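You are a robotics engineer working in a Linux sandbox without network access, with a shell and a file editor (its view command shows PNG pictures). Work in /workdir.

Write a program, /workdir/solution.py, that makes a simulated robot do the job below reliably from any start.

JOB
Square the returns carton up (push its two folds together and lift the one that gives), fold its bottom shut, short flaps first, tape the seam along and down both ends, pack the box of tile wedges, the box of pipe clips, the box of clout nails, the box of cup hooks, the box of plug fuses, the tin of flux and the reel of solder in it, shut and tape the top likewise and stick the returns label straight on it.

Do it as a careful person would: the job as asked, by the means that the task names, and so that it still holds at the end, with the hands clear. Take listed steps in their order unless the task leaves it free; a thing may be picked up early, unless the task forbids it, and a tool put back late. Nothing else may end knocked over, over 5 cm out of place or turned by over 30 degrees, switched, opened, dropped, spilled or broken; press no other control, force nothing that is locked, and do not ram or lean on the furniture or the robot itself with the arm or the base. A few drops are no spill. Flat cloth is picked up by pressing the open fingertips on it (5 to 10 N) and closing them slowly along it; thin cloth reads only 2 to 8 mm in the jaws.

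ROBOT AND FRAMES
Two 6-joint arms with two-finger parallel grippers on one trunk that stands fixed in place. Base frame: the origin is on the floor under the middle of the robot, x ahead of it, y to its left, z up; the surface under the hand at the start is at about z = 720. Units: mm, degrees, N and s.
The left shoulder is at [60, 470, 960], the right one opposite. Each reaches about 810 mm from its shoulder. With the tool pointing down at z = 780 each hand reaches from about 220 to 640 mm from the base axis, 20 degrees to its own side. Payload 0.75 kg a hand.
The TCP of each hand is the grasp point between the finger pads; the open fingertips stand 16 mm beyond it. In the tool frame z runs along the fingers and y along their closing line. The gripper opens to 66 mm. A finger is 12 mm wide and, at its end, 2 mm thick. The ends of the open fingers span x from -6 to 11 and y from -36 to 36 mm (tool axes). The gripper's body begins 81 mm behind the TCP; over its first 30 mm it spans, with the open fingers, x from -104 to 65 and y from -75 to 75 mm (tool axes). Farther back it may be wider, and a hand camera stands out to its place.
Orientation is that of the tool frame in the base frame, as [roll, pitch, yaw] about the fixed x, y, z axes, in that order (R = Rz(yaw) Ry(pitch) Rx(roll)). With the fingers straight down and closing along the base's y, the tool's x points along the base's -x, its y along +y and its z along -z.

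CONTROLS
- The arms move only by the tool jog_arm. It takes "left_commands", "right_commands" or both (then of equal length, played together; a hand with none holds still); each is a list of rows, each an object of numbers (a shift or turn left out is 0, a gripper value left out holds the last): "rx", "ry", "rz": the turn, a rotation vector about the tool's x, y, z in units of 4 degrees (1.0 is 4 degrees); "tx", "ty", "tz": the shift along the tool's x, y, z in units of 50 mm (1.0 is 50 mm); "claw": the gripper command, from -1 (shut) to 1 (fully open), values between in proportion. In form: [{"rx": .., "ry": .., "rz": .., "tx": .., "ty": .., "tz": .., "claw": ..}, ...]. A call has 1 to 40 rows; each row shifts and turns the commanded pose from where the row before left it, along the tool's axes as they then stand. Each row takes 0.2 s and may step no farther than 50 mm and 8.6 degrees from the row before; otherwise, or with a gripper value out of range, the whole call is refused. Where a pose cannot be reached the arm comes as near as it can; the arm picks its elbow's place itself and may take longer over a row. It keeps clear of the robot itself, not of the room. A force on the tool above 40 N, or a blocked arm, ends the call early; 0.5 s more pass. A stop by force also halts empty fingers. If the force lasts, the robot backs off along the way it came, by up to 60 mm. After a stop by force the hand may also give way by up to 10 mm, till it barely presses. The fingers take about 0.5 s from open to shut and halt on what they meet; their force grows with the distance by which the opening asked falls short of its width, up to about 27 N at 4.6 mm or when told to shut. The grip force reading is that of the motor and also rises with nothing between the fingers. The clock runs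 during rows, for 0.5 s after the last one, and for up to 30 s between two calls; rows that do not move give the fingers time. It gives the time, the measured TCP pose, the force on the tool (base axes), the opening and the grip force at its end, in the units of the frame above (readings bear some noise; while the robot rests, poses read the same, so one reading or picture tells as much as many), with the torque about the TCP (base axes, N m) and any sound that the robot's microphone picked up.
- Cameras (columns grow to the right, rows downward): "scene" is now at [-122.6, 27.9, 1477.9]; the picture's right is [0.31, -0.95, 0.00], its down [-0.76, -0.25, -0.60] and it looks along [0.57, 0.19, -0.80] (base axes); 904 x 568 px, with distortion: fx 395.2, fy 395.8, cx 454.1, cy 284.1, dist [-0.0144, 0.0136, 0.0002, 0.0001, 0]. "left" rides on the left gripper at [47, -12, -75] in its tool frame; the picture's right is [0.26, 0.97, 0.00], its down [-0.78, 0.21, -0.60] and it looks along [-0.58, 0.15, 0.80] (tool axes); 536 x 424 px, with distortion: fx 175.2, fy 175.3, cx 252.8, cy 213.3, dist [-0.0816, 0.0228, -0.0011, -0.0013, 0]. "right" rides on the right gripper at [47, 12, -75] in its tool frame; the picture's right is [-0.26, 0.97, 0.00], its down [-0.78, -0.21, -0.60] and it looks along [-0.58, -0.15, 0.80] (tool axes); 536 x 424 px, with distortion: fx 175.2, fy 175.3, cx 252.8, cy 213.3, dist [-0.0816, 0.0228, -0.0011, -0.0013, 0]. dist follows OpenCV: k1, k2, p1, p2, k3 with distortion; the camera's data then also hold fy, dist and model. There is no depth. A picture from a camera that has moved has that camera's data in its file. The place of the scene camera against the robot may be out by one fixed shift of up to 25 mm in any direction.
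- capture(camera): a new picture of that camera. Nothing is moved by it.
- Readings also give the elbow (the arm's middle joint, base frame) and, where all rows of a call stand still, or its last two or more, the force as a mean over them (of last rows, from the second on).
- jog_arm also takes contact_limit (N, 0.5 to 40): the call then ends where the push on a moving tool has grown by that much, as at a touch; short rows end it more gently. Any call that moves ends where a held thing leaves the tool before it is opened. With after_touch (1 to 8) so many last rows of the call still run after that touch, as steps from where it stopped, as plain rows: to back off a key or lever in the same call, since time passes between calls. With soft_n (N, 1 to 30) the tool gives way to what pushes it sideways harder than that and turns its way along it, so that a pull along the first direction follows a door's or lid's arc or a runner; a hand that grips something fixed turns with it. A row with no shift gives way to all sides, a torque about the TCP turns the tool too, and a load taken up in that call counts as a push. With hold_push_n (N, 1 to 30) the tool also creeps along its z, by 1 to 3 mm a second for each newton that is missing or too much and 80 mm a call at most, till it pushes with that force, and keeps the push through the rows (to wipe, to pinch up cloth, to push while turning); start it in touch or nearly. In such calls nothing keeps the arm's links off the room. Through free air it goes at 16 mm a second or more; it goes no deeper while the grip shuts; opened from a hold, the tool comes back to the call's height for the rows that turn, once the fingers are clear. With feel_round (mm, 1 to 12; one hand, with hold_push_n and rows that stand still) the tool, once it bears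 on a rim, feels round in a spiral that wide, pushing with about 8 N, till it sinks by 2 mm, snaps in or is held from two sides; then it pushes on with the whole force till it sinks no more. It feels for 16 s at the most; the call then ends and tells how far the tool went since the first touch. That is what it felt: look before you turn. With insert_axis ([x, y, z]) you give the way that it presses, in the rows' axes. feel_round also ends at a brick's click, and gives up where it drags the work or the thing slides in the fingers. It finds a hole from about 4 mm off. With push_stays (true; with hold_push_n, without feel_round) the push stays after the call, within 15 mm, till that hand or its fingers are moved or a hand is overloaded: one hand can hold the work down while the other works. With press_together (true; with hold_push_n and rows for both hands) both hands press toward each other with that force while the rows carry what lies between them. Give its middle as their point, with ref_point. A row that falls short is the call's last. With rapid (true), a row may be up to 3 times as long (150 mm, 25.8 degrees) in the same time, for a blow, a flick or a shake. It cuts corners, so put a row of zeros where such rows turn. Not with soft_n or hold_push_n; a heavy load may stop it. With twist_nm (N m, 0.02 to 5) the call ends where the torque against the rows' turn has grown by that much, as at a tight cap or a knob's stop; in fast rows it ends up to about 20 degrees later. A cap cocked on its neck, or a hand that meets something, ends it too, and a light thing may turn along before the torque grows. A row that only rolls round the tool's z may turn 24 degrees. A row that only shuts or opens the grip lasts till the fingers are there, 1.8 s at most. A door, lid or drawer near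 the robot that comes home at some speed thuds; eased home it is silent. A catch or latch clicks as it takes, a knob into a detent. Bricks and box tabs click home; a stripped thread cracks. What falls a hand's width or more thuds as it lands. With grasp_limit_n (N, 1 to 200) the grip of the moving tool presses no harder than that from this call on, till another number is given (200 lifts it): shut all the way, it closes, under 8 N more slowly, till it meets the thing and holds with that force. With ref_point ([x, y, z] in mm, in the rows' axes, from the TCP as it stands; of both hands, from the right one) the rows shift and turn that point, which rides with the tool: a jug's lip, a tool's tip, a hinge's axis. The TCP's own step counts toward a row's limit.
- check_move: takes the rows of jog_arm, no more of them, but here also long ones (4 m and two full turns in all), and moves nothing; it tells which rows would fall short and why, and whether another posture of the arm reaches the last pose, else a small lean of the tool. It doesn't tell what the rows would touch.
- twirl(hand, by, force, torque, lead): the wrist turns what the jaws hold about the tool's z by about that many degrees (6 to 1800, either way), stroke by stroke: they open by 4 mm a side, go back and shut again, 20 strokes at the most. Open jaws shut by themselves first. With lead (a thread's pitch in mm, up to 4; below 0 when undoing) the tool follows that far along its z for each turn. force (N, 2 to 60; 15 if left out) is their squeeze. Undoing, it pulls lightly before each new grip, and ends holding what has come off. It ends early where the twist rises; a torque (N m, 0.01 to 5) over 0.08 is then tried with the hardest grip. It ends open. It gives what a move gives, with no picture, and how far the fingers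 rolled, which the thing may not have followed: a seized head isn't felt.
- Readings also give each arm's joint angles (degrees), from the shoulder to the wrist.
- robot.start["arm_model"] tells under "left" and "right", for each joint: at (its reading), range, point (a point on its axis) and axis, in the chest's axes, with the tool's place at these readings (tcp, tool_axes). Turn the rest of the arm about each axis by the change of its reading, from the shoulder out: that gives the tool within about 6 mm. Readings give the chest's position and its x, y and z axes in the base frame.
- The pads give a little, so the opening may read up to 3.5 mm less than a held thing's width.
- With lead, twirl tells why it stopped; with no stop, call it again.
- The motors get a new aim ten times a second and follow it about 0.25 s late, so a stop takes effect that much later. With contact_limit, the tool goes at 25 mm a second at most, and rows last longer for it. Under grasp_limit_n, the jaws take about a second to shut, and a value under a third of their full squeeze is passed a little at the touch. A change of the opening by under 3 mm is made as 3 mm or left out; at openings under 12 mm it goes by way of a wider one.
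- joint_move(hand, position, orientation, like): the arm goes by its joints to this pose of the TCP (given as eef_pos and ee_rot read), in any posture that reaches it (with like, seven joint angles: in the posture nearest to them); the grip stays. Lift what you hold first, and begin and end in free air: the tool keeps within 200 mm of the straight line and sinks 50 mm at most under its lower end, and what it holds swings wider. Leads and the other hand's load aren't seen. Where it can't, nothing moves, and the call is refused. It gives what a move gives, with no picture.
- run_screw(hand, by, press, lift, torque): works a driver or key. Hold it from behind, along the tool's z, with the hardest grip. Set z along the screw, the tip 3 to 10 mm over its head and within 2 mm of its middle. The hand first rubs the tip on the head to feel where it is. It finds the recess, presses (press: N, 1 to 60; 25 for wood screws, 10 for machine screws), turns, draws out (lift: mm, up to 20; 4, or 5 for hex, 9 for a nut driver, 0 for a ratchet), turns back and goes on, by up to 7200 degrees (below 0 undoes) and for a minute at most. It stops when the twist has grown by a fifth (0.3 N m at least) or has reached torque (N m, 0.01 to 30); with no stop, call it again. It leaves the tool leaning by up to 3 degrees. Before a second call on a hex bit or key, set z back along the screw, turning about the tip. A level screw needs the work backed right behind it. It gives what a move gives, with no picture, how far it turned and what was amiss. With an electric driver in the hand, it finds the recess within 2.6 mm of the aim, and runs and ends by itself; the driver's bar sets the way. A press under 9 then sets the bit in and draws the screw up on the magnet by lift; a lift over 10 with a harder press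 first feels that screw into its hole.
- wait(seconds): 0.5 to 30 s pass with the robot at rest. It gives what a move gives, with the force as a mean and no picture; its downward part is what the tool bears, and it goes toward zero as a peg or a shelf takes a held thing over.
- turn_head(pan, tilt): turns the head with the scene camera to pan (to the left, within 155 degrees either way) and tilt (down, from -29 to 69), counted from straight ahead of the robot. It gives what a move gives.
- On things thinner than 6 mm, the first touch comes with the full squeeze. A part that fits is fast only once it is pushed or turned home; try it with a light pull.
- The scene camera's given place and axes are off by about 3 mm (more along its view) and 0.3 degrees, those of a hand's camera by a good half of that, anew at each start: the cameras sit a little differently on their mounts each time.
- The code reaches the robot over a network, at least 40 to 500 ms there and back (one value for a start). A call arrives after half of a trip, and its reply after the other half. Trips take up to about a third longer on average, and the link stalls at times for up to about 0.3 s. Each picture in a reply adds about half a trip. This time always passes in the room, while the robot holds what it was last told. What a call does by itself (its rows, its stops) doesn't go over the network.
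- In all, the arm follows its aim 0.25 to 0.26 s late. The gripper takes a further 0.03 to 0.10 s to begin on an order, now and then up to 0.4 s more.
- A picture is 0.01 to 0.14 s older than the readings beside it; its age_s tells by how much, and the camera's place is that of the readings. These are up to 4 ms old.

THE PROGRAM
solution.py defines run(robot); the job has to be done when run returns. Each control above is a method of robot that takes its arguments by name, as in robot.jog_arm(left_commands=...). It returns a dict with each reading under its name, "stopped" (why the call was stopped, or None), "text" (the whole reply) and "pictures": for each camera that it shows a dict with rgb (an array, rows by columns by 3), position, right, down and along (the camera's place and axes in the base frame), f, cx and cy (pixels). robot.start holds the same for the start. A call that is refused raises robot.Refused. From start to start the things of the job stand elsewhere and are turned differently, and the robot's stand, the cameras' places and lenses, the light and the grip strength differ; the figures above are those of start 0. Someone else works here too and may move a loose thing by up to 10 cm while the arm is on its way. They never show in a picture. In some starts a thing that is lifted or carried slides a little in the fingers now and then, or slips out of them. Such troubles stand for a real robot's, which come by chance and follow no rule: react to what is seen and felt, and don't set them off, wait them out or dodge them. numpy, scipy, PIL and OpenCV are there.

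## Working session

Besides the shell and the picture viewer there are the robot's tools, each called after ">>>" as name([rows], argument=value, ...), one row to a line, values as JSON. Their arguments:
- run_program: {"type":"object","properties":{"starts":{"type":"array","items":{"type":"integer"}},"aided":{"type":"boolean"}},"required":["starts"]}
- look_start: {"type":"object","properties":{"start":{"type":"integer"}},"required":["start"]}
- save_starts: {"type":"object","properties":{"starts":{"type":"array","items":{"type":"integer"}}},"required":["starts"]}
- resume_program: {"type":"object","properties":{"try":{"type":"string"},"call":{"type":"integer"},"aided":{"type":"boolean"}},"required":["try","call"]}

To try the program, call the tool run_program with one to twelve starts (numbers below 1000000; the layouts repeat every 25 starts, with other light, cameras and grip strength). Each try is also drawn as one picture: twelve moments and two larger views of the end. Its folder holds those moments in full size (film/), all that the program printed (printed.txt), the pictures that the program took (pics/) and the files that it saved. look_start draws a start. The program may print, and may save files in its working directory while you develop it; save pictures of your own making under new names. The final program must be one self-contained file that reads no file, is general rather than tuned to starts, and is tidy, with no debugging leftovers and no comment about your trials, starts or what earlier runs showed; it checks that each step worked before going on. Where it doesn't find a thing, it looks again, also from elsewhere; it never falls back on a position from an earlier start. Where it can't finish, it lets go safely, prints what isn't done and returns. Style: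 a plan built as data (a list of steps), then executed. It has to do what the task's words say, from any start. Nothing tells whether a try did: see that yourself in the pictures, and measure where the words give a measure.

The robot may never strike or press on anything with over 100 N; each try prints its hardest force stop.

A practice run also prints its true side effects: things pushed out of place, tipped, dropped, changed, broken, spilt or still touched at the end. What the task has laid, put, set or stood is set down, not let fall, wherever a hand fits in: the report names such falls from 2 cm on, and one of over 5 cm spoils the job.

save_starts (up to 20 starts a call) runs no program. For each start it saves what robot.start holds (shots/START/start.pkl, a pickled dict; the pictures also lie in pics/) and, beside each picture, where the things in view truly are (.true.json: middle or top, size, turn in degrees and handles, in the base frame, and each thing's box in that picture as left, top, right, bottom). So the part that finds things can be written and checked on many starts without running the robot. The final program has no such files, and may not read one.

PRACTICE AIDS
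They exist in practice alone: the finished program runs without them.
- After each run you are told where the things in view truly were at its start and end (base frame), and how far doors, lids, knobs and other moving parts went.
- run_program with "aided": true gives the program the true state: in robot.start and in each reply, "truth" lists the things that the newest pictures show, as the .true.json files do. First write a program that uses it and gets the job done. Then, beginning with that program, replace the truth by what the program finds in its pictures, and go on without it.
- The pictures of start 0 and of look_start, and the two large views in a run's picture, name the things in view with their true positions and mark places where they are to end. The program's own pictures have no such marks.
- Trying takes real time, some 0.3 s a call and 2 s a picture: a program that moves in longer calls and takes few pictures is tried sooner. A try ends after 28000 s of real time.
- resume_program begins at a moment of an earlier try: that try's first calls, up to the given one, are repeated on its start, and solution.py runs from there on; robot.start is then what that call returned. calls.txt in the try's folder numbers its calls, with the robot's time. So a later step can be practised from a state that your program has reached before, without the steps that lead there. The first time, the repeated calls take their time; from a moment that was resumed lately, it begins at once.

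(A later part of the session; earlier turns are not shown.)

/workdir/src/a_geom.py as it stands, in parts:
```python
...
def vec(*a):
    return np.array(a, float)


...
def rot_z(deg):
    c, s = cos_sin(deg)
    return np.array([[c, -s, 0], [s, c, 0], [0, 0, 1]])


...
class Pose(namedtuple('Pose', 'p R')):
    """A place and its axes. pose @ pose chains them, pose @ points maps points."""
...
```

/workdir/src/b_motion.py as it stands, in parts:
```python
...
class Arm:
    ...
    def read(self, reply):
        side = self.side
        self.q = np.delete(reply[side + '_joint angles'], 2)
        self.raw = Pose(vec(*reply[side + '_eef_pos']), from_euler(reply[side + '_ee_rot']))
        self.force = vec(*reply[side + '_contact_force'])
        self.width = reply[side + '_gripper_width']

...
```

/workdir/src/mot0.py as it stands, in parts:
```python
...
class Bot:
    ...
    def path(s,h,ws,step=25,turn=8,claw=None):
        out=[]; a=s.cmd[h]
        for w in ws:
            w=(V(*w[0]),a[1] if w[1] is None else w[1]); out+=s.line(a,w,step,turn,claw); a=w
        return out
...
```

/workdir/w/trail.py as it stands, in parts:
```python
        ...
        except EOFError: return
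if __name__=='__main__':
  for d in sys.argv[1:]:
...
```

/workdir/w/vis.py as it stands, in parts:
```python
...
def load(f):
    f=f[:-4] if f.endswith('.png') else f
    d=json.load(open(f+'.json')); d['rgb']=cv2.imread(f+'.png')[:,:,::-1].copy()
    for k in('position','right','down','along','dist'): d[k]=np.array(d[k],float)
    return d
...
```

```bash
cd /workdir; cat src/a_geom.py src/b_motion.py
```

```text
import itertools
import math
from collections import namedtuple

import cv2
import numpy as np
from scipy import ndimage, optimize, sparse

# ---------------------------------------------------------------- geometry

X, Y, Z = np.eye(3)
TABLE = 720.0


class Trouble(Exception):
    """A step did not work out."""


class OutOfReach(Trouble):
    """An arm cannot follow a path."""


def vec(*a):
    return np.array(a, float)


def norm(v):
    return float(np.linalg.norm(v))


def unit(v):
    return np.asarray(v, float) / np.linalg.norm(v)


def cos_sin(deg):
    return math.cos(math.radians(deg)), math.sin(math.radians(deg))


def wrap(deg, period=360):
    return (deg + period / 2) % period - period / 2


def rot_x(deg):
    c, s = cos_sin(deg)
    return np.array([[1, 0, 0], [0, c, -s], [0, s, c]])


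def rot_y(deg):
    c, s = cos_sin(deg)
    return np.array([[c, 0, s], [0, 1, 0], [-s, 0, c]])


def rot_z(deg):
    c, s = cos_sin(deg)
    return np.array([[c, -s, 0], [s, c, 0], [0, 0, 1]])


def from_rotvec(deg):
    return cv2.Rodrigues(np.radians(np.asarray(deg, float)))[0]


def to_rotvec(R):
    v = vec(R[2, 1] - R[1, 2], R[0, 2] - R[2, 0], R[1, 0] - R[0, 1]) / 2
    s, c = norm(v), (np.trace(R) - 1) / 2
    if s < 1e-4:
        return np.degrees(v if c > 0 else cv2.Rodrigues(R)[0].ravel())
    return v * math.degrees(math.atan2(s, c)) / s


def from_euler(e):
    return rot_z(e[2]) @ rot_y(e[1]) @ rot_x(e[0])


def to_euler(R):
    yaw = math.degrees(math.atan2(R[1, 0], R[0, 0]))
    B = rot_z(-yaw) @ R
    return [math.degrees(math.atan2(-B[1, 2], B[1, 1])), math.degrees(math.atan2(-B[2, 0], B[0, 0])), yaw]


def heading(v):
    return math.degrees(math.atan2(v[1], v[0]))


def frame(z, x=None, y=None):
    """Axes with the given z, and x or y as near to the given direction as can be."""
    z = unit(z)
    if y is None:
        y = np.cross(z, x)
    x = unit(np.cross(y, z))
    return np.column_stack([x, np.cross(z, x), z])


class Pose(namedtuple('Pose', 'p R')):
    """A place and its axes. pose @ pose chains them, pose @ points maps points."""

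    def __matmul__(self, other):
        if isinstance(other, Pose):
            return Pose(self.p + self.R @ other.p, self.R @ other.R)
        return self.p + np.asarray(other, float) @ self.R.T

    def inverse(self):
        return Pose(-self.R.T @ self.p, self.R.T)

    def local(self, points):
        return (np.asarray(points, float) - self.p) @ self.R

    def shifted(self, d):
        return Pose(self.p + d, self.R)

    def ahead(self, mm):
        return Pose(self.p + mm * self.R[:, 2], self.R)

    def toward(self, other, f):
        return Pose(self.p + f * (other.p - self.p), self.R @ from_rotvec(f * to_rotvec(self.R.T @ other.R)))

    def angle_to(self, other):
        return norm(to_rotvec(self.R.T @ other.R))


DOWN = frame(-Z, y=Y)
TIP = 16.0


def tips_at(point, R):
    """The tool pose that puts the middle of the fingertips at a point."""
    return Pose(vec(*point) - TIP * R[:, 2], R)


# ---------------------------------------------------------------- kinematics

SIDES = ('left', 'right')
SIGN = {'left': 1, 'right': -1}
SHOULDER = {side: vec(60, 470 * SIGN[side], 960) for side in SIDES}
UPPER, UPPER_BEND, FORE, HAND = math.hypot(300, 60), math.degrees(math.atan2(60, 300)), 300.0, 199.7
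LIMITS = np.array([[-175, 175], [-104, 70], [2, 178], [-175, 175], [-105, 126], [-175, 175]], float)
Links = namedtuple('Links', 'tool elbow wrist axes')


def links(side, q):
    s = -SIGN[side]
    waist = rot_z(s * q[0])
    elbow = SHOULDER[side] + waist @ rot_y(q[1] + UPPER_BEND)[:, 2] * UPPER
    fore = waist @ rot_y(q[1] + q[2])
    wrist = elbow + fore[:, 2] * FORE
    rolled = fore @ rot_z(s * q[3])
    R = rolled @ rot_y(q[4]) @ rot_z(s * q[5])
    axes = np.array([s * Z, waist[:, 1], waist[:, 1], s * fore[:, 2], rolled[:, 1], s * R[:, 2]])
    return Links(Pose(wrist + R[:, 2] * HAND, R), elbow, wrist, axes)


def jacobian(side, q):
    """Shift (mm) and turn (rad) of the tool per radian of each joint."""
    k = links(side, q)
    origins = np.array([SHOULDER[side], SHOULDER[side], k.elbow, k.wrist, k.wrist, k.wrist])
    return np.vstack([np.cross(k.axes, k.tool.p - origins).T, k.axes.T])


def postures(side, pose):
    """Joint angles for a pose with the elbow up: none, or one set for each way of bending the wrist."""
    s = -SIGN[side]
    w = pose.p - pose.R[:, 2] * HAND - SHOULDER[side]
    d = norm(w)
    if not 60 < d < UPPER + FORE - 0.5:
        return []
    yaw, lean = heading(w), math.degrees(math.atan2(math.hypot(w[0], w[1]), w[2]))
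    a = math.degrees(math.acos((UPPER ** 2 + d * d - FORE ** 2) / (2 * UPPER * d)))
    b = math.degrees(math.acos((FORE ** 2 + d * d - UPPER ** 2) / (2 * FORE * d)))
    W = (rot_z(yaw) @ rot_y(lean + b)).T @ pose.R
    bend = math.degrees(math.acos(max(-1, min(1, W[2, 2]))))
    shoulder = lean - a - UPPER_BEND
    return [vec(s * yaw, shoulder, lean + b - shoulder, s * heading(f * W[:2, 2]), f * bend,
                s * heading((-f * W[2, 0], f * W[2, 1]))) for f in (1, -1)]


def margin(q):
    return float(np.min(np.minimum(q - LIMITS[:, 0], LIMITS[:, 1] - q)))


# ---------------------------------------------------------------- moving the arms

STIFFNESS = vec(75, 265, 227, 80, 150, 12)
SAG = vec(0, 0.17, 0.09, 0.8, 0.4, 0)
FRICTION = vec(0.16, 0.2, 0.06, 0.25, 0.2, 0.22)
LOAD_FRICTION = vec(0, 0.09, 0.11, 0, 0, 0)
OPEN, SHUT = 66.0, 0.0
Way = namedtuple('Way', 'pose opening push', defaults=(None, (0, 0, 0)))


def gravity_torques(side, q):
    k = links(side, q)
    fore = unit(k.wrist - k.elbow)
    masses = [(0.8, (SHOULDER[side] + k.elbow) / 2, 2), (0.45, k.elbow + 120 * fore, 3),
              (0.35, k.wrist - 40 * fore, 4), (0.8, k.wrist + 85 * k.tool.R[:, 2], 6)]
    origins = [SHOULDER[side], SHOULDER[side], k.elbow, k.wrist, k.wrist, k.wrist]
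    out = np.zeros(6)
    for mass, at, joints in masses:
        for i in range(joints):
            arm, axis = at - origins[i], k.axes[i]
            out[i] += 9.81e-3 * mass * (arm[0] * axis[1] - arm[1] * axis[0])
    return out


class Arm:
    """One arm: turns true tool poses into commands and readings into true poses."""

    def __init__(self, side):
        self.side = side
        self.zero, self.base = np.zeros(6), np.zeros(3)
        self.sent = self.aim = self.q = None
        self.drag, self.push, self.opening = np.zeros(6), np.zeros(3), OPEN

    def read(self, reply):
        side = self.side
        self.q = np.delete(reply[side + '_joint angles'], 2)
        self.raw = Pose(vec(*reply[side + '_eef_pos']), from_euler(reply[side + '_ee_rot']))
        self.force = vec(*reply[side + '_contact_force'])
        self.width = reply[side + '_gripper_width']

    def restart(self):
        """Takes the measured pose for the commanded one, as the robot does after a stop."""
        self.sent, self.aim = self.raw, self.q
        self.drag, self.push = np.zeros(6), np.zeros(3)

    def true_pose(self, q):
        return links(self.side, q + self.zero).tool.shifted(self.base)

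    @property
    def pose(self):
        return self.true_pose(self.q)

    @property
    def goal(self):
        return self.true_pose(self.aim)

    def options(self, pose):
        return [q - self.zero for q in postures(self.side, pose.shifted(-self.base))]

    def solve(self, pose, near):
        q = min(self.options(pose), key=lambda a: np.abs(a - near).sum(), default=None)
        if q is None or margin(q) < 1:
            raise OutOfReach(f'the {self.side} hand cannot reach {pose.p.round()}')
        return q

    def command(self, q, drag, push):
        """Joint aims that make the soft joints stand at q while the tool pushes with a force."""
        weight = gravity_torques(self.side, q)
        give = np.degrees(jacobian(self.side, q)[:3].T @ push / 1000 / STIFFNESS)
        aim = q - SAG * weight + drag * (FRICTION + LOAD_FRICTION * np.abs(weight)) + give
        aim[2] = max(aim[2], UPPER_BEND + 6)
        return np.clip(aim, LIMITS[:, 0] + 0.5, LIMITS[:, 1] - 0.5)


class Rig:
    """The robot with both arms."""

    def __init__(self, robot):
        self.robot = robot
        self.arms = {side: Arm(side) for side in SIDES}
        self.left, self.right = self.arms['left'], self.arms['right']
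        for arm in self.arms.values():
            arm.read(robot.start)
            arm.restart()

    def call(self, control, **arguments):
        reply = getattr(self.robot, control)(**arguments)
        if 'left_eef_pos' in reply:
            for arm in self.arms.values():
                arm.read(reply)
        return reply

    def jump(self, side, pose, near=None):
        """Goes by the joints, in free air, to the posture nearest to the given one."""
        arm = self.arms[side]
        near = arm.aim if near is None else near
        q = min((q for q in arm.options(pose) if margin(q) > 2), key=lambda a: np.abs(a - near).sum(), default=None)
        if q is None:
            raise OutOfReach(f'the {side} hand cannot reach {pose.p.round()}')
        drag = np.clip(arm.drag + (q - arm.aim) / 0.4, -1, 1)
        aim = arm.command(q, drag, np.zeros(3))
        sent = links(side, aim).tool
        self.call('joint_move', hand=side, position=sent.p.tolist(), orientation=to_euler(sent.R),
                  like=np.insert(aim, 2, 0).tolist())
        arm.sent, arm.aim, arm.drag, arm.push = sent, q, drag, np.zeros(3)

    def trace(self, ways, step, turn):
        """Cuts the hands' ways, which they pass together, into rows of (joints, opening, push)."""
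        rows = {side: [] for side in ways}
        last = {side: Way(self.arms[side].goal, None, self.arms[side].push) for side in ways}
        joints = {side: self.arms[side].aim for side in ways}
        for i in range(max(map(len, ways.values()))):
            target = {side: way[min(i, len(way) - 1)] for side, way in ways.items()}
            target = {side: w if isinstance(w, Way) else Way(w) for side, w in target.items()}
            count = max(max(norm(w.pose.p - last[side].pose.p) / step, w.pose.angle_to(last[side].pose) / turn,
                            norm(vec(*w.push) - last[side].push) / 5, 1) for side, w in target.items())
            done, stride = 0.0, 1 / math.ceil(count - 1e-6)
            while done < 1 - 1e-9:
                f = min(1, done + stride)
                while True:
                    new = {side: self.arms[side].solve(last[side].pose.toward(w.pose, f), joints[side])
                           for side, w in target.items()}
                    if max(np.abs(new[side] - joints[side]).max() for side in ways) < 14:
                        break
                    f = (done + f) / 2
                    if f - done < stride / 200:
                        raise OutOfReach('a wrist would have to flip')
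                done, joints = f, new
                for side, w in target.items():
                    push = (1 - f) * vec(*last[side].push) + f * vec(*w.push)
                    rows[side].append((joints[side], w.opening, push))
            last = target
        return rows

    def move(self, step=30, turn=6, **ways):
        """Takes one or both hands through poses or Ways, at most step mm and turn degrees in a row."""
        ways = {side: way if isinstance(way, list) else [way] for side, way in ways.items()}
        rows = self.trace(ways, step, turn)
        for start in range(0, len(next(iter(rows.values()))), 40):
            commands = {side + '_commands': [self.row(self.arms[side], *r) for r in rows[side][start:start + 40]]
                        for side in rows}
            reply = self.call('jog_arm', **commands)
            short = [key for key in reply if 'out of reach' in key]
            if reply['stopped'] or short:
                for side in rows:
                    self.arms[side].restart()
                raise Trouble(reply['stopped'] or short[0])

    @staticmethod
    def row(arm, q, opening, push):
        arm.drag = np.clip(arm.drag + (q - arm.aim) / 0.4, -1, 1)
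        arm.aim, arm.push = q, push
        delta = arm.sent.inverse() @ links(arm.side, arm.command(q, arm.drag, push)).tool
        turn = to_rotvec(delta.R)
        shift, turn = delta.p * min(1, 49 / (norm(delta.p) + 1e-9)), turn * min(1, 8.5 / (norm(turn) + 1e-9))
        arm.sent = arm.sent @ Pose(shift, from_rotvec(turn))
        row = dict(zip(('tx', 'ty', 'tz', 'rx', 'ry', 'rz'), [*(shift / 50).tolist(), *(turn / 4).tolist()]))
        if opening is not None:
            arm.opening = opening
            row['claw'] = float(2 * opening / OPEN - 1)
        return row

    def grip(self, **openings):
        """Sets the jaws' openings while the hands stay as they are."""
        self.call('jog_arm', **{side + '_commands': [{'claw': float(2 * opening / OPEN - 1)}]
                                for side, opening in openings.items()})
        for side, opening in openings.items():
            self.arms[side].opening = opening
```

```bash
cd /workdir; cat src/dev.py src/e8.py; cat w/b.sh w/dry2.py w/lg.sh w/cm.py w/lib.py w/vis.py
```

```text
# ======== DEV ONLY
import pickle,base64,time,traceback
CAL7={'left':(vec(.81,.61,0,-2.58,2.0,-3.07),vec(1.5,-1,0)),'right':(vec(.86,.58,.4,-3.73,.56,2.16),vec(-1.5,1,0))}
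I_=lambda v:','.join('%d'%round(x) for x in v)
class Dev(Rig):
    def __init__(s,robot,cal=CAL7):
        s.n=0; s.log=open('log.txt','w'); s.T={}; s.last=robot.start; s.tag=''
        st=pickle.loads(base64.b64decode(RESUME)) if RESUME else None
        if st:
            s.robot=robot; s.n=st['n']; s.arms={h:Arm(h) for h in SIDES}; s.left,s.right=s.arms['left'],s.arms['right']; s.T=st['T']; s.last=st['last']
            for h in SIDES: s.arms[h].__dict__.update({k:(Pose(*v[1]) if isinstance(v,list) and v[0]=='P' else v) for k,v in st['arms'][h].items()})
        else:
            Rig.__init__(s,robot)
            if cal:
                for h in SIDES: s.arms[h].zero,s.arms[h].base=cal[h]
    def say(s,*a): print(*a,file=s.log,flush=True)
    def save(s):
        arms={h:{k:(['P',tuple(v)] if isinstance(v,Pose) else v) for k,v in a.__dict__.items()} for h,a in s.arms.items()}
        with open('rec.pk','ab') as f: pickle.dump(dict(n=s.n,arms=arms,T=s.T,tag=s.tag,last={k:v for k,v in s.last.items() if k not in('pictures','truth','arm_model')}),f)
    def call(s,control,**k):
        s.n+=1; r=Rig.call(s,control,**k)
        if 'left_eef_pos' in r: s.last=r
        if control=='capture':
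            for t in r.get('truth') or []: s.T[t['name']]=dict(t,seen=s.n)
            c=k['camera']; pickle.dump(dict(pic=r['pictures'][c],truth=r.get('truth'),read={k:v for k,v in s.last.items() if k not in('pictures','truth','arm_model')}),open(f'c{s.n:03d}_{c}.pkl','wb'))
        if control not in('jog_arm','joint_move'): s.save()
        return r
    def show(s,hs):
        s.save(); snd=[l for l in s.last['text'].split('\n') if 'sound' in l or 'heard' in l]
        s.say(s.n,s.tag,*[f"{h[0].upper()} {I_(a.pose.p)} e {I_(a.pose.p-a.goal.p)} r{a.pose.angle_to(a.goal):.0f} F {I_(a.force)} w{a.width:.0f}" for h in hs for a in [s.arms[h]]],*snd); s.tag=''
    def move(s,step=30,turn=6,**ways):
        try: Rig.move(s,step,turn,**ways)
        except Trouble as e: s.say('   TROUBLE',str(e)[:150]); s.show(list(ways)); raise
        s.show(list(ways))
    def jump(s,side,pose,near=None): Rig.jump(s,side,pose,near); s.tag='jump'; s.show([side])
    def grip(s,**k): Rig.grip(s,**k); s.tag='grip'; s.show(list(k))
    def see(s,c='scene',say=True):
        s.call('capture',camera=c); o=[]
        for n,t in s.T.items():
            if t['seen']!=s.n: continue
            if n=='returns carton': o.append(f"C {I_(t['centre'])} y{t['yaw']:.0f} t{t['tilt']}")
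            elif 'now' in t: o.append(''.join(w[0] for w in n.split()[2:])+f"={t['now']:.0f}")
            elif 'gun' in n and t['tilt']: o.append(f"gun {I_(t['centre'])} t{t['tilt']} h{I_(t['handles'][0])}")
            elif 'tape' in n and 'gun' not in n: o.append(str(t))
        s.say(f'   [{s.n}{c[0]}]',*(sorted(o) if say else []))
def run(robot):
    b=Dev(robot)
    try: experiment(b)
    except Exception: b.say(traceback.format_exc()[-500:]); b.see()
def carton(b):
    t=b.T['returns carton']; return Pose(vec(*t['centre'][:2],TABLE),rot_z(t['yaw']+90))
def L(K,lean,gap,z,F=0,down=2): return Way(tips_at(K@(0,120+2+gap,z),K.R@rot_x(-22-lean)@DOWN),None,K.R@vec(0,-F,-down))
def Rr(K,over,th,gap=0,F=0,slope=None,lap=10):
    c,s=cos_sin(th); C=vec(0,-120-170*c-3.5*s,3.5+170*s+3.5*cos_sin(min(90,over*3))[1]*(th>60)); d=unit(vec(0,120,3)-C)
    if slope is not None: d=vec(0,cos_sin(slope)[0],-cos_sin(slope)[1])
    oc,os_=cos_sin(over); n=vec(0,oc,-os_); t=vec(0,-os_,-oc)
    return Way(tips_at(K@(C+t*lap-n*(gap+2)),K.R@rot_x(22-over)@DOWN),None,K.R@d*F)
def experiment(b):
    b.jump('left',Pose(vec(330,350,950),DOWN)); b.jump('right',Pose(vec(330,-450,950),DOWN))
    b.call('turn_head',pan=-10,tilt=50); b.grip(left=SHUT,right=SHUT); b.see()
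    b.T.setdefault('returns carton',dict(centre=[390,-75,722],yaw=-90,seen=0))
    K=carton(b); b.move(left=L(K,5,15,60),right=Rr(K,8,20,25))
    b.move(step=10,left=[L(K,5,12,15),L(K,5,12,2)],right=[Rr(K,8,6,12),Rr(K,8,2,12,lap=7)])
    b.move(step=5,left=[L(K,5,0,1),L(K,5,0,1,22)],right=[Rr(K,8,2,lap=7),Rr(K,8,2,0,22,lap=7)])
    b.move(step=4,left=[L(K,5,0,1,22)],right=[Rr(K,8,9,0,22)]); b.see()
    f=lambda t:max(5,3/cos_sin(t)[1])
    ths=(15,20,25,30,40,50,60,70,76)
    b.move(step=10,turn=3,left=[L(K,5,0,1+max(0,t-30)*.15,f(t),0) for t in ths],right=[Rr(K,np.interp(t,(30,76),(8,30)),t,0,f(t),lap=12) for t in ths]); b.see()
    K=carton(b); first=True
    for top,hold in((90,0),(90,25),(105,0),(120,0),(132,0),(132,0)):
        P=lambda t,F=6,gap=0:Rr(K,np.interp(t,(76,90,135),(30,38,48)),t,gap,F,np.interp(t,(76,100,135),(52,62,75)),12)
        b.say('top',top,hold)
        if first:
            b.move(step=6,right=P(76)); b.move(step=10,left=[L(K,5,25,40,0,0),L(K,5,60,120,0,0)]); b.move(left=Pose(vec(330,350,950),DOWN)); b.see(); first=False; th=76
        else:
            K=carton(b); th=180-b.T.get('returns carton back wall',{'now':105})['now']
            if th<65:
                b.move(left=L(K,5,30,100,0,0)); b.move(step=10,left=[L(K,5,12,20,0,0),L(K,5,1,7,0,0)],right=[Rr(K,20,th,40),Rr(K,20,th,0,0,lap=12)])
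                ths=np.linspace(th,76,6); b.move(step=10,left=[L(K,5,1,7,4,0)],right=[Rr(K,np.interp(t,(30,76),(20,30)),t,0,4,lap=12) for t in ths])
                b.move(step=6,right=P(76)); b.move(step=10,left=[L(K,5,25,40,0,0),L(K,5,60,120,0,0)]); b.move(left=Pose(vec(330,350,950),DOWN)); th=76
            else: b.move(step=10,right=[P(th,0,30),P(th,0,0),P(th)])
        b.move(step=10,right=[P(t) for t in np.linspace(th,top,8)]); b.see()
        if hold: b.call('wait',seconds=hold); b.see()
        b.move(step=10,right=[P(t,3) for t in np.linspace(top,85,6)]+[Rr(K,25,t,8) for t in (75,60,45,30)]+[Rr(K,25,30,45)]) if top<125 else b.move(step=10,right=[P(t,3) for t in np.linspace(top,95,6)]+[P(85,0,8),P(70,0,15),P(65,0,45)])
        b.see(); b.call('wait',seconds=3); b.see()
#!/bin/bash
# b.sh EXP [RUN CALL] : build a dev solution.py
cd /workdir
python3 - "$@" <<'P'
import sys,pickle,base64,glob
res=''
if len(sys.argv)>2:
    d=sorted(glob.glob(f'runs/{int(sys.argv[2]):03d}_*'))[-1]; f=open(d+'/rec.pk','rb'); st=None
    while True:
        try: r=pickle.load(f)
        except EOFError: break
        if r['n']<=int(sys.argv[3]): st=r
    assert st['n']==int(sys.argv[3]),st['n']
    res=base64.b64encode(pickle.dumps(st)).decode()
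open('solution.py','w').write(''.join(open(f).read() for f in sorted(glob.glob('src/[a-z]_*.py')))+f'\nRESUME={res!r}\n'+open('src/dev.py').read()+open(f'src/{sys.argv[1]}.py').read())
P
python3 w/dry2.py
# dry run against a perfect kinematic robot
import os,pickle,numpy as np,base64
os.makedirs('/workdir/w/dry',exist_ok=True); src=open('/workdir/solution.py').read(); os.chdir('/workdir/w/dry')
if os.path.exists('rec.pk'): os.remove('rec.pk')
G={'__name__':'sol'}; exec(src,G); g=type('g',(),G)
S=pickle.load(open('/workdir/shots/7/start.pkl','rb'))
class Fake:
    class Refused(Exception): pass
    def __init__(s):
        s.start=S; s.st={k:v for k,v in S.items() if k!='pictures'}
        s.P={h:G['Pose'](np.array(S[h+'_eef_pos']),G['from_euler'](S[h+'_ee_rot'])) for h in('left','right')}
        if G['RESUME']:
            st=pickle.loads(base64.b64decode(G['RESUME'])); s.st=dict(st['last']); s.P={h:G['Pose'](*st['arms'][h]['sent'][1]) for h in s.P}
        s.st={k:v for k,v in s.st.items() if 'out of reach' not in k}
    def put(s,h,P,like=None):
        q0=np.delete(like or s.st[h+'_joint angles'],2); q=min(G['postures'](h,P),key=lambda x:np.abs(x-q0).sum())
        s.P[h]=P; s.st=dict(s.st,**{h+'_eef_pos':list(P.p),h+'_ee_rot':G['to_euler'](P.R),h+'_joint angles':list(np.insert(q,2,0))},stopped=None,text='')
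    def jog_arm(s,**k):
        for h in('left','right'):
            for r in k.get(h+'_commands') or []:
                t=50*np.array([r.get(a,0) for a in('tx','ty','tz')]); v=4*np.array([r.get(a,0) for a in('rx','ry','rz')]); s.put(h,s.P[h]@G['Pose'](t,G['from_rotvec'](v)))
        return s.st
    def joint_move(s,hand,position,orientation,like=None): s.put(hand,G['Pose'](np.array(position),G['from_euler'](orientation)),like); return s.st
    def capture(s,camera): return {'pictures':{camera:{}},'truth':[]}
    def __getattr__(s,n): return lambda **k:s.st
G['run'](Fake()); t=open('log.txt').read()
print('\n'.join(t.split('\n')[-16:]) if 'Traceback' in t or 'File' in t or 'TROUBLE' in t else 'dry ok')
#!/bin/bash
R=$(ls -dt /workdir/runs/* | head -1); [ -n "$1" ] && R=$(ls -d /workdir/runs/$(printf %03d $1)_* | tail -1)
sed -E 's/ (bbf|btf|fbf|ftf|lbf|ltf|rbf|rtf)=-?[01]\b//g; s/ w0//g; s/ r[01] / /g; s/ t0//; s/  +/ /g' $R/log.txt | cut -c1-${W:-200}; tail -3 $R/printed.txt | cut -c1-300
import sys,cv2,numpy as np,glob,os,pickle
# usage: cm.py run cols scale crop(x0,y0,x1,y1 or -) pattern...   -> w/m.jpg
run,cols,sc,crop=sys.argv[1],int(sys.argv[2]),float(sys.argv[3]),sys.argv[4]
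if not os.path.isdir(run): run=sorted(glob.glob(f'/workdir/runs/{int(run):03d}_*'))[-1]
ims=[]
for f in sys.argv[5:]:
    c=crop
    if ':' in f: f,c=f.split(':')
    if f.isdigit(): f='%03d*'%int(f)
    for g in sorted(glob.glob(f'{run}/c{f}.pkl')):
        im=pickle.load(open(g,'rb'))['pic']['rgb'][:,:,::-1]
        if c!='-': x0,y0,x1,y1=map(int,c.split(',')); im=im[y0:y1,x0:x1]
        im=(255*(im/255.)**float(os.environ.get('G',0.8))).astype(np.uint8)
        im=cv2.resize(im,None,fx=sc,fy=sc,interpolation=cv2.INTER_CUBIC if sc>1 else cv2.INTER_AREA)
        cv2.putText(im,os.path.basename(g)[1:-4],(4,16),0,0.5,(0,255,255),1); ims.append(im)
H=max(i.shape[0] for i in ims); W=max(i.shape[1] for i in ims)
ims=[cv2.copyMakeBorder(i,0,H-i.shape[0],0,W-i.shape[1],0) for i in ims]
while len(ims)%cols: ims.append(ims[0]*0)
im=np.vstack([np.hstack(ims[i:i+cols]) for i in range(0,len(ims),cols)]); cv2.imwrite('/workdir/w/m.jpg',im); print(im.shape)
import glob,pickle,sys,os
for f in sorted(glob.glob('/workdir/src/[a-z]_*.py')): exec(open(f).read())
np.set_printoptions(linewidth=200,suppress=True,precision=2)
def rundir(run): return run if isinstance(run,str) else sorted(glob.glob(f'/workdir/runs/{int(run):03d}_*'))[-1]
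def recs(run):
    f=open(rundir(run)+'/rec.pk','rb')
    while True:
        try: yield pickle.load(f)
        except EOFError: return
import json,cv2,numpy as np
exec(open('/workdir/src/kin.py').read())
def load(f):
    f=f[:-4] if f.endswith('.png') else f
    d=json.load(open(f+'.json')); d['rgb']=cv2.imread(f+'.png')[:,:,::-1].copy()
    for k in('position','right','down','along','dist'): d[k]=np.array(d[k],float)
    return d
def proj(c,P):
    Q=np.asarray(P,float)-c['position']; z=Q@c['along']; z=np.where(z>1,z,np.nan); x=Q@c['right']/z; y=Q@c['down']/z
    k1,k2,p1,p2,k3=c['dist']; r=x*x+y*y; g=1+k1*r+k2*r*r+k3*r**3
    return np.stack([c['f']*(x*g+2*p1*x*y+p2*(r+2*x*x))+c['cx'],c['fy']*(y*g+p1*(r+2*y*y)+2*p2*x*y)+c['cy']],-1)
def ray(c,uv):
    K=np.array([[c['f'],0,c['cx']],[0,c['fy'],c['cy']],[0,0,1]])
    n=cv2.undistortPointsIter(np.asarray(uv,float).reshape(-1,1,2),K,c['dist'],None,None,(3,30,1e-6)).reshape(-1,2)
    return (n[:,:1]*c['right']+n[:,1:]*c['down']+c['along']).reshape(np.shape(uv)[:-1]+(3,))
def onz(c,uv,z):
    d=ray(c,uv); return c['position']+d*((z-c['position'][2])/d[...,2])[...,None]
def ortho(c,x0,x1,y0,y1,z,s=1.0,grid=0):
    xs=np.arange(x1,x0,-1/s); ys=np.arange(y1,y0,-1/s)
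    X,Y=np.meshgrid(xs,ys,indexing='ij'); uv=np.nan_to_num(proj(c,np.stack([X,Y,X*0+z],-1)),nan=-9).astype(np.float32)
    im=cv2.remap(c['rgb'][:,:,::-1],uv[...,0],uv[...,1],cv2.INTER_CUBIC)
    if grid:
        for x in range(int(np.ceil(x0/grid)*grid),int(x1),grid):
            r=int((x1-x)*s); im[r,::4]=(0,255,0); cv2.putText(im,str(x),(0,r),0,0.4,(0,255,255),1)
        for y in range(int(np.ceil(y0/grid)*grid),int(y1),grid):
            r=int((y1-y)*s); im[::4,min(r,im.shape[1]-1)]=(0,255,0); cv2.putText(im,str(y),(r,12),0,0.4,(0,255,255),1)
    return im
import pickle,glob
def cp(run,n):
    d=sorted(glob.glob(f'/workdir/runs/{int(run):03d}_*'))[-1]
    return pickle.load(open(glob.glob(f'{d}/c{n:03d}_*.pkl')[0],'rb'))
def rpose(rd,h): return V(*rd[h+'_eef_pos']),Rot.from_euler('xyz',rd[h+'_ee_rot'],degrees=True).as_matrix()
def plane(c,o,A,B,a0,a1,b0,b1,s=2,grid=20,gam=0.6):
    a=np.arange(a0,a1,1/s); b=np.arange(b0,b1,1/s); Aa,Bb=np.meshgrid(a,b)
    uv=np.nan_to_num(proj(c,o+Aa[...,None]*A+Bb[...,None]*B),nan=-9).astype(np.float32)
    im=cv2.remap(c['rgb'][:,:,::-1],uv[...,0],uv[...,1],cv2.INTER_CUBIC); im=(255*(im/255.)**gam).astype(np.uint8)
    if grid:
      for x in range(int(np.ceil(a0/grid)*grid),int(a1),grid):
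        r=int((x-a0)*s); im[::4,r]=(0,255,0); cv2.putText(im,str(x),(r,10),0,0.33,(0,255,255),1)
      for x in range(int(np.ceil(b0/grid)*grid),int(b1),grid):
        r=int((x-b0)*s); im[r,::4]=(0,255,0); cv2.putText(im,str(x),(0,r),0,0.33,(0,255,255),1)
    return im
CAL7={'left':(V(.81,.61,0,-2.58,2.0,-3.07),V(1.5,-1,0)),'right':(V(.86,.58,.4,-3.73,.56,2.16),V(-1.5,1,0)),'scene':V(-16.5,-2.5,-12.6)}
def tpose(rd,h,cal=CAL7):
    p,R=fk(h,np.delete(rd[h+'_joint angles'],2)+cal[h][0])[:2]; return p+cal[h][1],R
def fixcam(d,cam,cal=CAL7):
    c=dict(d['pic'])
    for k in('position','right','down','along','dist'): c[k]=np.array(c[k],float)
    if cam=='scene': c['position']=c['position']+cal['scene']; return c
    p,R=rpose(d['read'],cam); P,Q=tpose(d['read'],cam,cal); A=Q@R.T; c['position']=P+A@(c['position']-p)
    for k in('right','down','along'): c[k]=A@c[k]
    return c
def getc(run,n,cal=CAL7):
    d=run if isinstance(run,str) else sorted(glob.glob(f'/workdir/runs/{int(run):03d}_*'))[-1]
    f=glob.glob(f'{d}/c{n:03d}_*.pkl')[0]; x=pickle.load(open(f,'rb')); c=fixcam(x,f[:-4].split('_')[-1],cal); c['read']=x['read']; c['truth']=x['truth']; return c
class Draw:
    def __init__(s,c,k=2,g=0.7): s.c=c; s.k=k; s.im=(255*(cv2.resize(c['rgb'][:,:,::-1],None,fx=k,fy=k,interpolation=cv2.INTER_CUBIC)/255.)**g).astype(np.uint8)
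    def pts(s,P,col=(0,255,0),r=1):
        P=np.atleast_2d(P); Q=P-s.c['position']; P=P[Q@s.c['along']>0.35*np.linalg.norm(Q,axis=1)]
        for u in (proj(s.c,P)+.5)*s.k-.5:
            if np.isfinite(u).all() and np.abs(u).max()<1e4: cv2.circle(s.im,(int(round(u[0])),int(round(u[1]))),r,col,-1)
    def seg(s,a,b,col=(0,255,0),d=4): a=V(*a);b=V(*b); s.pts(np.linspace(a,b,int(np.linalg.norm(a-b)/d)+2),col,0 if s.k<2 else 1)
    def box(s,c,R,size,col=(0,255,0),d=4):
        import itertools
        K=np.array(list(itertools.product((-.5,.5),repeat=3)))
        for i in range(8):
            for j in range(i):
                if np.abs(K[i]-K[j]).sum()==1: s.seg(c+R@(K[i]*size),c+R@(K[j]*size),col,d)
    def truth(s):
        for t in s.c['truth']:
            if len(t.get('size',[]))==3 and 'gun' not in t['name'] and not t.get('tilt'): s.box(V(*t['centre']),Rz(t['yaw']),V(*t['size']),d=8)
def tile(ims,cols,f='/workdir/w/m.jpg'):
    H=max(i.shape[0] for i in ims); W=max(i.shape[1] for i in ims); ims=[cv2.copyMakeBorder(i,0,H-i.shape[0],0,W-i.shape[1],0) for i in ims]
    while len(ims)%cols: ims.append(ims[0]*0)
    cv2.imwrite(f,np.vstack([np.hstack(ims[i:i+cols]) for i in range(0,len(ims),cols)]))
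```

```bash
cd /workdir; cat src/e3.py; python3 - <<'P'
import json
t=json.load(open('shots/7/pics/000_scene.true.json')) if __import__('os').path.exists('shots/7/pics/000_scene.true.json') else None
import glob
print(glob.glob('shots/7/**/*',recursive=True))
P
```

```text
def cs(a): return np.cos(np.radians(a)),np.sin(np.radians(a))
def run(robot):
    b=Bot(robot); b.see()
    tip=lambda p,R: V(*p)-R[:,2]*16
    RL=frame((0,-0.9,-1),x=(0,-1,1))
    def state():
        c=V(*b.T['returns carton']['centre']); th=180-b.T['returns carton back wall']['now']; return V(c[0],c[1]-120,724),th
    def P(FR,t,push=4,press=0,d=None):
        pit=max(45,t/2); c,s=cs(pit); R=frame((0,c,-s),y=(0,s,c)); c2,s2=cs(t)
        d=d or 33/cs(t/2)[1]
        low=FR+V(0,-c2,s2)*(170-d)+V(0,-s2,-c2)*(4-push)
        return low+R[:,1]*33-R[:,2]*16-V(0,0,press),R
    for top in (125,150):
        FR,th=state()
        b.go('left',tip(FR+V(3,255,80),RL),RL,claw=1); b.go('left',tip(FR+V(3,248,12),RL),step=8)
        p,R=P(FR,th,d=18); b.go('right',p+V(0,-50,70),R,claw=1); b.go('right',p+V(0,-40,-5),R,step=10); b.go('right',p,step=10)
        b.play({'right':b.path('right',[P(FR,t,8,0,18) for t in np.arange(th,101,4)],step=12)},'arc'); b.see()
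        b.go('right',*P(FR,100,8,14),step=4); b.see()
        b.go('left',tip(FR+V(3,300,50),RL)); b.go('left',tip(FR+V(-50,500,250),RL))
        b.play({'right':b.path('right',[P(FR,t,8,14) for t in np.arange(100,top+1,4)],step=12)},'over'); b.see()
        b.play({'right':b.path('right',[P(FR,t,4,4) for t in np.arange(top,top-70,-4)],step=12)},'back'); b.see()
        b.by('right',(0,-60,50),step=8); b.see()
['shots/7/start.pkl', 'shots/7/pics', 'shots/7/pics/000_scene.png', 'shots/7/pics/000_left.json', 'shots/7/pics/000_left.png', 'shots/7/pics/000_scene.json', 'shots/7/pics/000_scene.true.json', 'shots/7/pics/000_right.true.json', 'shots/7/pics/000_right.png', 'shots/7/pics/000_left.true.json', 'shots/7/pics/000_right.json']
```

View /workdir/start0/pics/000_scene.png

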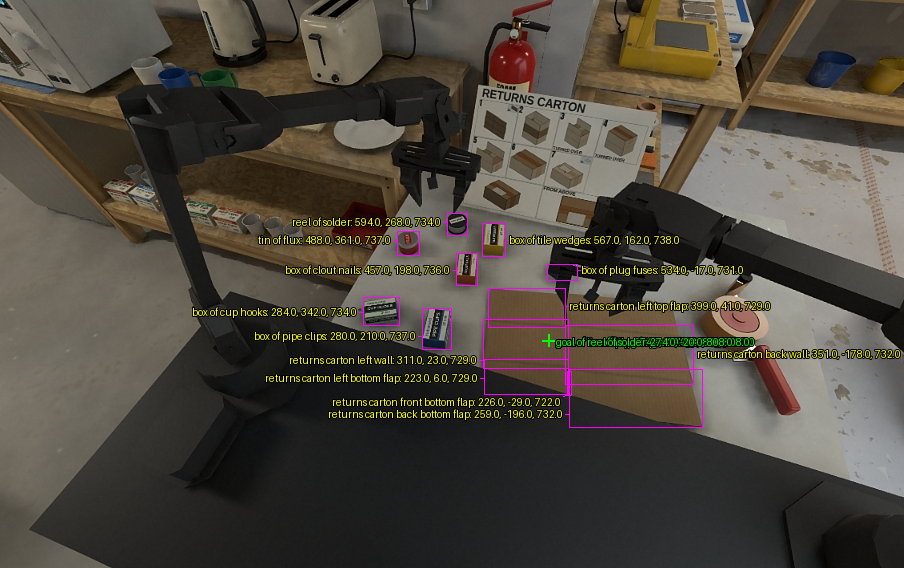

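```bash
cd /workdir; python3 - <<'P'
import json
t=json.load(open('shots/7/pics/000_scene.true.json'))
for x in (t if isinstance(t,list) else t.get('things',t)): print(json.dumps(x)[:330])
P
W=250 w/lg.sh 14 | tail -32
```

```text
{"name": "returns carton", "centre": [390.0, -75.0, 722.0], "size": [240.0, 101.0, 4.0], "yaw": -90.0, "tilt": 0, "foot_top_z": [720.0, 723.0]}
{"name": "box of tile wedges", "centre": [391.0, 173.0, 738.0], "size": [75.0, 50.0, 36.0], "yaw": -16.0, "tilt": 0, "foot_top_z": [720.0, 756.0], "box": [371, 326, 401, 360]}
{"name": "returns carton inside", "top": [345.0, -75.0, 808.0], "size": [228.0, 158.0], "yaw": -90.0}
{"name": "box of pipe clips", "centre": [247.0, 144.0, 737.0], "size": [75.0, 48.0, 34.0], "yaw": -10.0, "tilt": 0, "foot_top_z": [720.0, 754.0], "box": [375, 376, 406, 405]}
{"name": "box of clout nails", "centre": [556.0, 247.0, 736.0], "size": [70.0, 45.0, 32.0], "yaw": 45.0, "tilt": 0, "foot_top_z": [720.0, 752.0], "box": [355, 283, 383, 310]}
{"name": "box of cup hooks", "centre": [244.0, 295.0, 734.0], "size": [70.0, 45.0, 28.0], "yaw": -54.0, "tilt": 0, "foot_top_z": [720.0, 748.0], "box": [306, 379, 345, 406]}
{"name": "box of plug fuses", "centre": [572.0, -89.0, 731.0], "size": [60.0, 40.0, 22.0], "yaw": -177.0, "tilt": 0, "foot_top_z": [720.0, 742.0], "box": [475, 283, 491, 303]}
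{"name": "tin of flux", "centre": [621.0, 72.0, 737.0], "size": [52.0, 52.0, 34.0], "yaw": -66.0, "tilt": 0, "foot_top_z": [720.0, 754.0], "box": [420, 270, 438, 290]}
{"name": "reel of solder", "centre": [452.0, 312.0, 734.0], "size": [52.0, 52.0, 28.0], "yaw": -78.0, "tilt": 0, "foot_top_z": [720.0, 748.0], "box": [328, 315, 350, 336]}
{"name": "returns label", "centre": [615.0, -395.0, 795.0], "size": [76.0, 114.0, 0.0], "yaw": -90.0, "tilt": 0, "foot_top_z": [794.0, 796.0], "box": [570, 254, 605, 281]}
{"name": "returns carton front bottom flap", "centre": [296.0, -75.0, 722.0], "handles": [[261.0, -36.0, 722.0]], "moves": "turns", "axis": [0.0, 1.0, 0.0], "pivot": [339.0, -75.0, 722.0], "now": 0.0, "shut_open": [90.0, 0.0], "box": [436, 363, 535, 396]}
{"name": "returns carton left bottom flap", "centre": [300.0, -40.0, 729.0], "handles": [[265.0, -67.0, 730.0]], "moves": "turns", "axis": [0.0, -1.0, 0.03], "pivot": [343.0, -40.0, 729.0], "now": 0.0, "shut_open": [90.0, 0.0], "box": [435, 359, 505, 393]}
{"name": "returns carton left wall", "centre": [390.0, -40.0, 729.0], "moves": "turns", "axis": [-1.0, 0.0, 0.0], "pivot": [390.0, -125.0, 730.0], "now": 2.0, "shut_open": [90.0, 0.0], "box": [435, 329, 502, 361]}
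{"name": "returns carton back bottom flap", "centre": [296.0, -245.0, 732.0], "handles": [[261.0, -284.0, 732.0]], "moves": "turns", "axis": [0.0, -1.0, 0.0], "pivot": [339.0, -245.0, 732.0], "now": 0.0, "shut_open": [90.0, 0.0], "box": [504, 360, 608, 393]}
{"name": "returns carton back wall", "centre": [390.0, -245.0, 732.0], "moves": "turns", "axis": [-1.0, 0.0, 0.0], "pivot": [390.0, -365.0, 730.0], "now": 178.0, "shut_open": [90.0, 0.0], "box": [498, 327, 598, 361]}
{"name": "returns carton left top flap", "centre": [480.0, -40.0, 729.0], "handles": [[515.0, -40.0, 729.0]], "moves": "turns", "axis": [0.0, 1.0, -0.03], "pivot": [437.0, -40.0, 729.0], "now": 0.0, "shut_open": [90.0, 0.0], "box": [437, 305, 498, 331]}
14 cap scene 
 C [396.0, -90.0, 722.0] y-91.0 rw=135 bw=45
15 back R 398,-207,889 e 7,28,50 F -2,0,4 w 66 | q 19,16,120,70,49,-35 r 4,-4,1 T 0.1 0.1 0.0
 STOP row 18 (right hand): the force on the tool passed its limit at 40 N (the readings are from after the stop); cmd is now the measured one
16 cap scene 
 C [395.0, -96.0, 722.0] y-91.0 rw=96 bw=84
17 go R 399,-269,931 e 1,-2,-8 F 1,0,-2 w 66 | q 8,8,120,60,59,-30 r 0,1,0 T 0.1 -0.1 -0.1
18 cap scene 
 C [395.0, -96.0, 722.0] y-91.0 rw=75 bw=105
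19 go L 392,57,810 e -6,8,-6 F -3,2,2 w 66 | q 40,35,99,65,34,78 r 1,1,0 T -0.0 0.1 -0.1
20 go L 400,50,754 e 2,8,6 F -6,8,24 w 66 | q 40,44,96,76,31,68 r 0,1,2 T 3.1 0.1 0.4
21 go R 396,-295,968 e 1,-2,-8 F 1,0,-3 w 66 | q 6,4,116,50,66,-17 r 0,1,0 T -0.0 -0.1 -0.1
22 go R 397,-284,904 e 2,-1,4 F 0,0,1 w 66 | q 8,10,121,56,57,-29 r 0,-1,0 T -0.0 0.1 0.1
23 go R 394,-245,906 e -1,-2,0 F -4,-2,0 w 66 | q 14,11,119,58,54,-24 r 0,0,0 T -0.0 0.1 0.1
24 arc R 398,-181,908 e 3,-8,1 F -4,-6,2 w 66 | q 26,14,112,52,47,-8 r 0,0,-1 T -0.1 0.1 0.0
25 cap scene 
 C [396.0, -107.0, 722.0] y-92.0 rw=104 bw=76 lw=104
26 go R 407,-182,889 e 12,-7,21 F -7,-11,24 w 66 | q 25,17,113,57,44,-14 r 1,-1,-2 T -0.5 0.3 0.0
27 cap scene 
 C [398.0, -107.0, 722.0] y-93.0 rw=106 bw=74 lw=106
28 go L 393,102,769 e -5,8,-17 F 4,-3,-4 w 66 | q 35,38,105,74,34,63 r 1,1,0 T 0.0 -0.1 0.1
29 go L 344,296,975 e -1,1,-11 F 0,-1,-1 w 66 | q 8,-6,124,47,65,77 r 0,1,0 T 0.0 -0.1 0.1
30 over R 419,-66,857 e 24,5,54 F 3,2,4 w 66 | q 44,32,85,17,45,35 r 5,-5,-1 T 0.1 0.1 0.1
 STOP row 13 (right hand): the force on the tool passed its limit at 40 N (the readings are from after the stop); cmd is now the measured one
31 cap scene 
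 C [415.0, -58.0, 722.0] y-93.0 rw=135 bw=45
32 back R 396,-209,886 e 1,12,13 F 2,3,13 w 66 | q 19,16,118,65,49,-28 r 2,-1,0 T 0.3 -0.1 -0.1
33 cap scene 
 C [385.0, -116.0, 722.0] y-91.0 rw=103 bw=77
34 go R 392,-280,919 e -2,0,-4 F 3,2,-2 w 66 | q 8,9,120,55,59,-25 r 0,1,0 T 0.0 -0.0 -0.1
35 cap scene 
 C [385.0, -116.0, 722.0] y-91.0 rw=90 bw=90
```

```bash
cd /workdir; cat > w/lay.py <<'P'
exec(open('/workdir/w/lib.py').read())
import json
def truth(s):
    T={}
    for c in('left','right','scene'):
        for t in json.load(open(f'/workdir/shots/{s}/pics/000_{c}.true.json')): T[t['name']]=t
    return T
if __name__=='__main__':
  ims=[]; k=0.27
  for s in range(25):
    T=truth(s); im=np.full((int(700*k),int(1250*k),3),255,np.uint8)
    px=lambda P:np.round(np.column_stack([(550-P[:,1])*k,(800-P[:,0])*k])).astype(np.int32)
    def rect(c,yaw,x0,x1,y0,y1,col): cv2.fillPoly(im,[px(Pose(vec(*c),rot_z(yaw))@[(x0,y0,0),(x1,y0,0),(x1,y1,0),(x0,y1,0)])],col)
    for x in(175,400,600): cv2.polylines(im,[px(np.array([[x,550],[x,-700]]))],0,(220,220,220))
    for y in(200,0,-200,-400): cv2.polylines(im,[px(np.array([[100,y],[800,y]]))],0,(220,220,220) if y else (150,150,150))
    for n,t in T.items():
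        if n=='returns carton': rect(t['centre'],t['yaw'],-120,290,-135,135,(90,150,200))
    for n,t in T.items():
        if n.split()[0] in('box','tin','reel'): a,b=t['size'][:2]; rect(t['centre'],t['yaw'],-a/2,a/2,-b/2,b/2,(200,60,0))
        if n=='returns label': rect(t['centre'],t['yaw'],-60,60,-57,80,(60,60,60))
        if 'gun' in n: rect(t['handles'][0],t['yaw'],-60,240,-15,15,(0,0,220)); rect(t['handles'][0],t['yaw'],80,200,-40,79,(0,0,220))
    cv2.putText(im,str(s),(2,14),0,0.5,(0,0,0),1); cv2.rectangle(im,(0,0),(im.shape[1]-1,im.shape[0]-1),0); ims.append(im)
  cv2.imwrite('/workdir/w/m.png',np.vstack([np.hstack(ims[i:i+5]) for i in range(0,25,5)]))
P
python3 w/lay.py
```

```text
Traceback (most recent call last):
  File "/workdir/w/lay.py", line 11, in <module>
    T=truth(s); im=np.full((int(700*k),int(1250*k),3),255,np.uint8)
  File "/workdir/w/lay.py", line 6, in truth
    for t in json.load(open(f'/workdir/shots/{s}/pics/000_{c}.true.json')): T[t['name']]=t
                                                                              ~^^^^^^^^
TypeError: string indices must be integers, not 'str'
```

View /workdir/w/m.png

```text
The path /workdir/w/m.png does not exist. Please provide a valid path.
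```

```bash
cd /workdir; sed -i "s|for t in json.load(open(f'/workdir/shots/{s}/pics/000_{c}.true.json')): T|for t in json.load(open(f'/workdir/shots/{s}/pics/000_{c}.true.json'))['things']: T|" w/lay.py; python3 -c "
import json;print(json.load(open('shots/7/pics/000_scene.true.json')).keys())"; python3 w/lay.py
```

```text
dict_keys(['time_s', 'things'])
```

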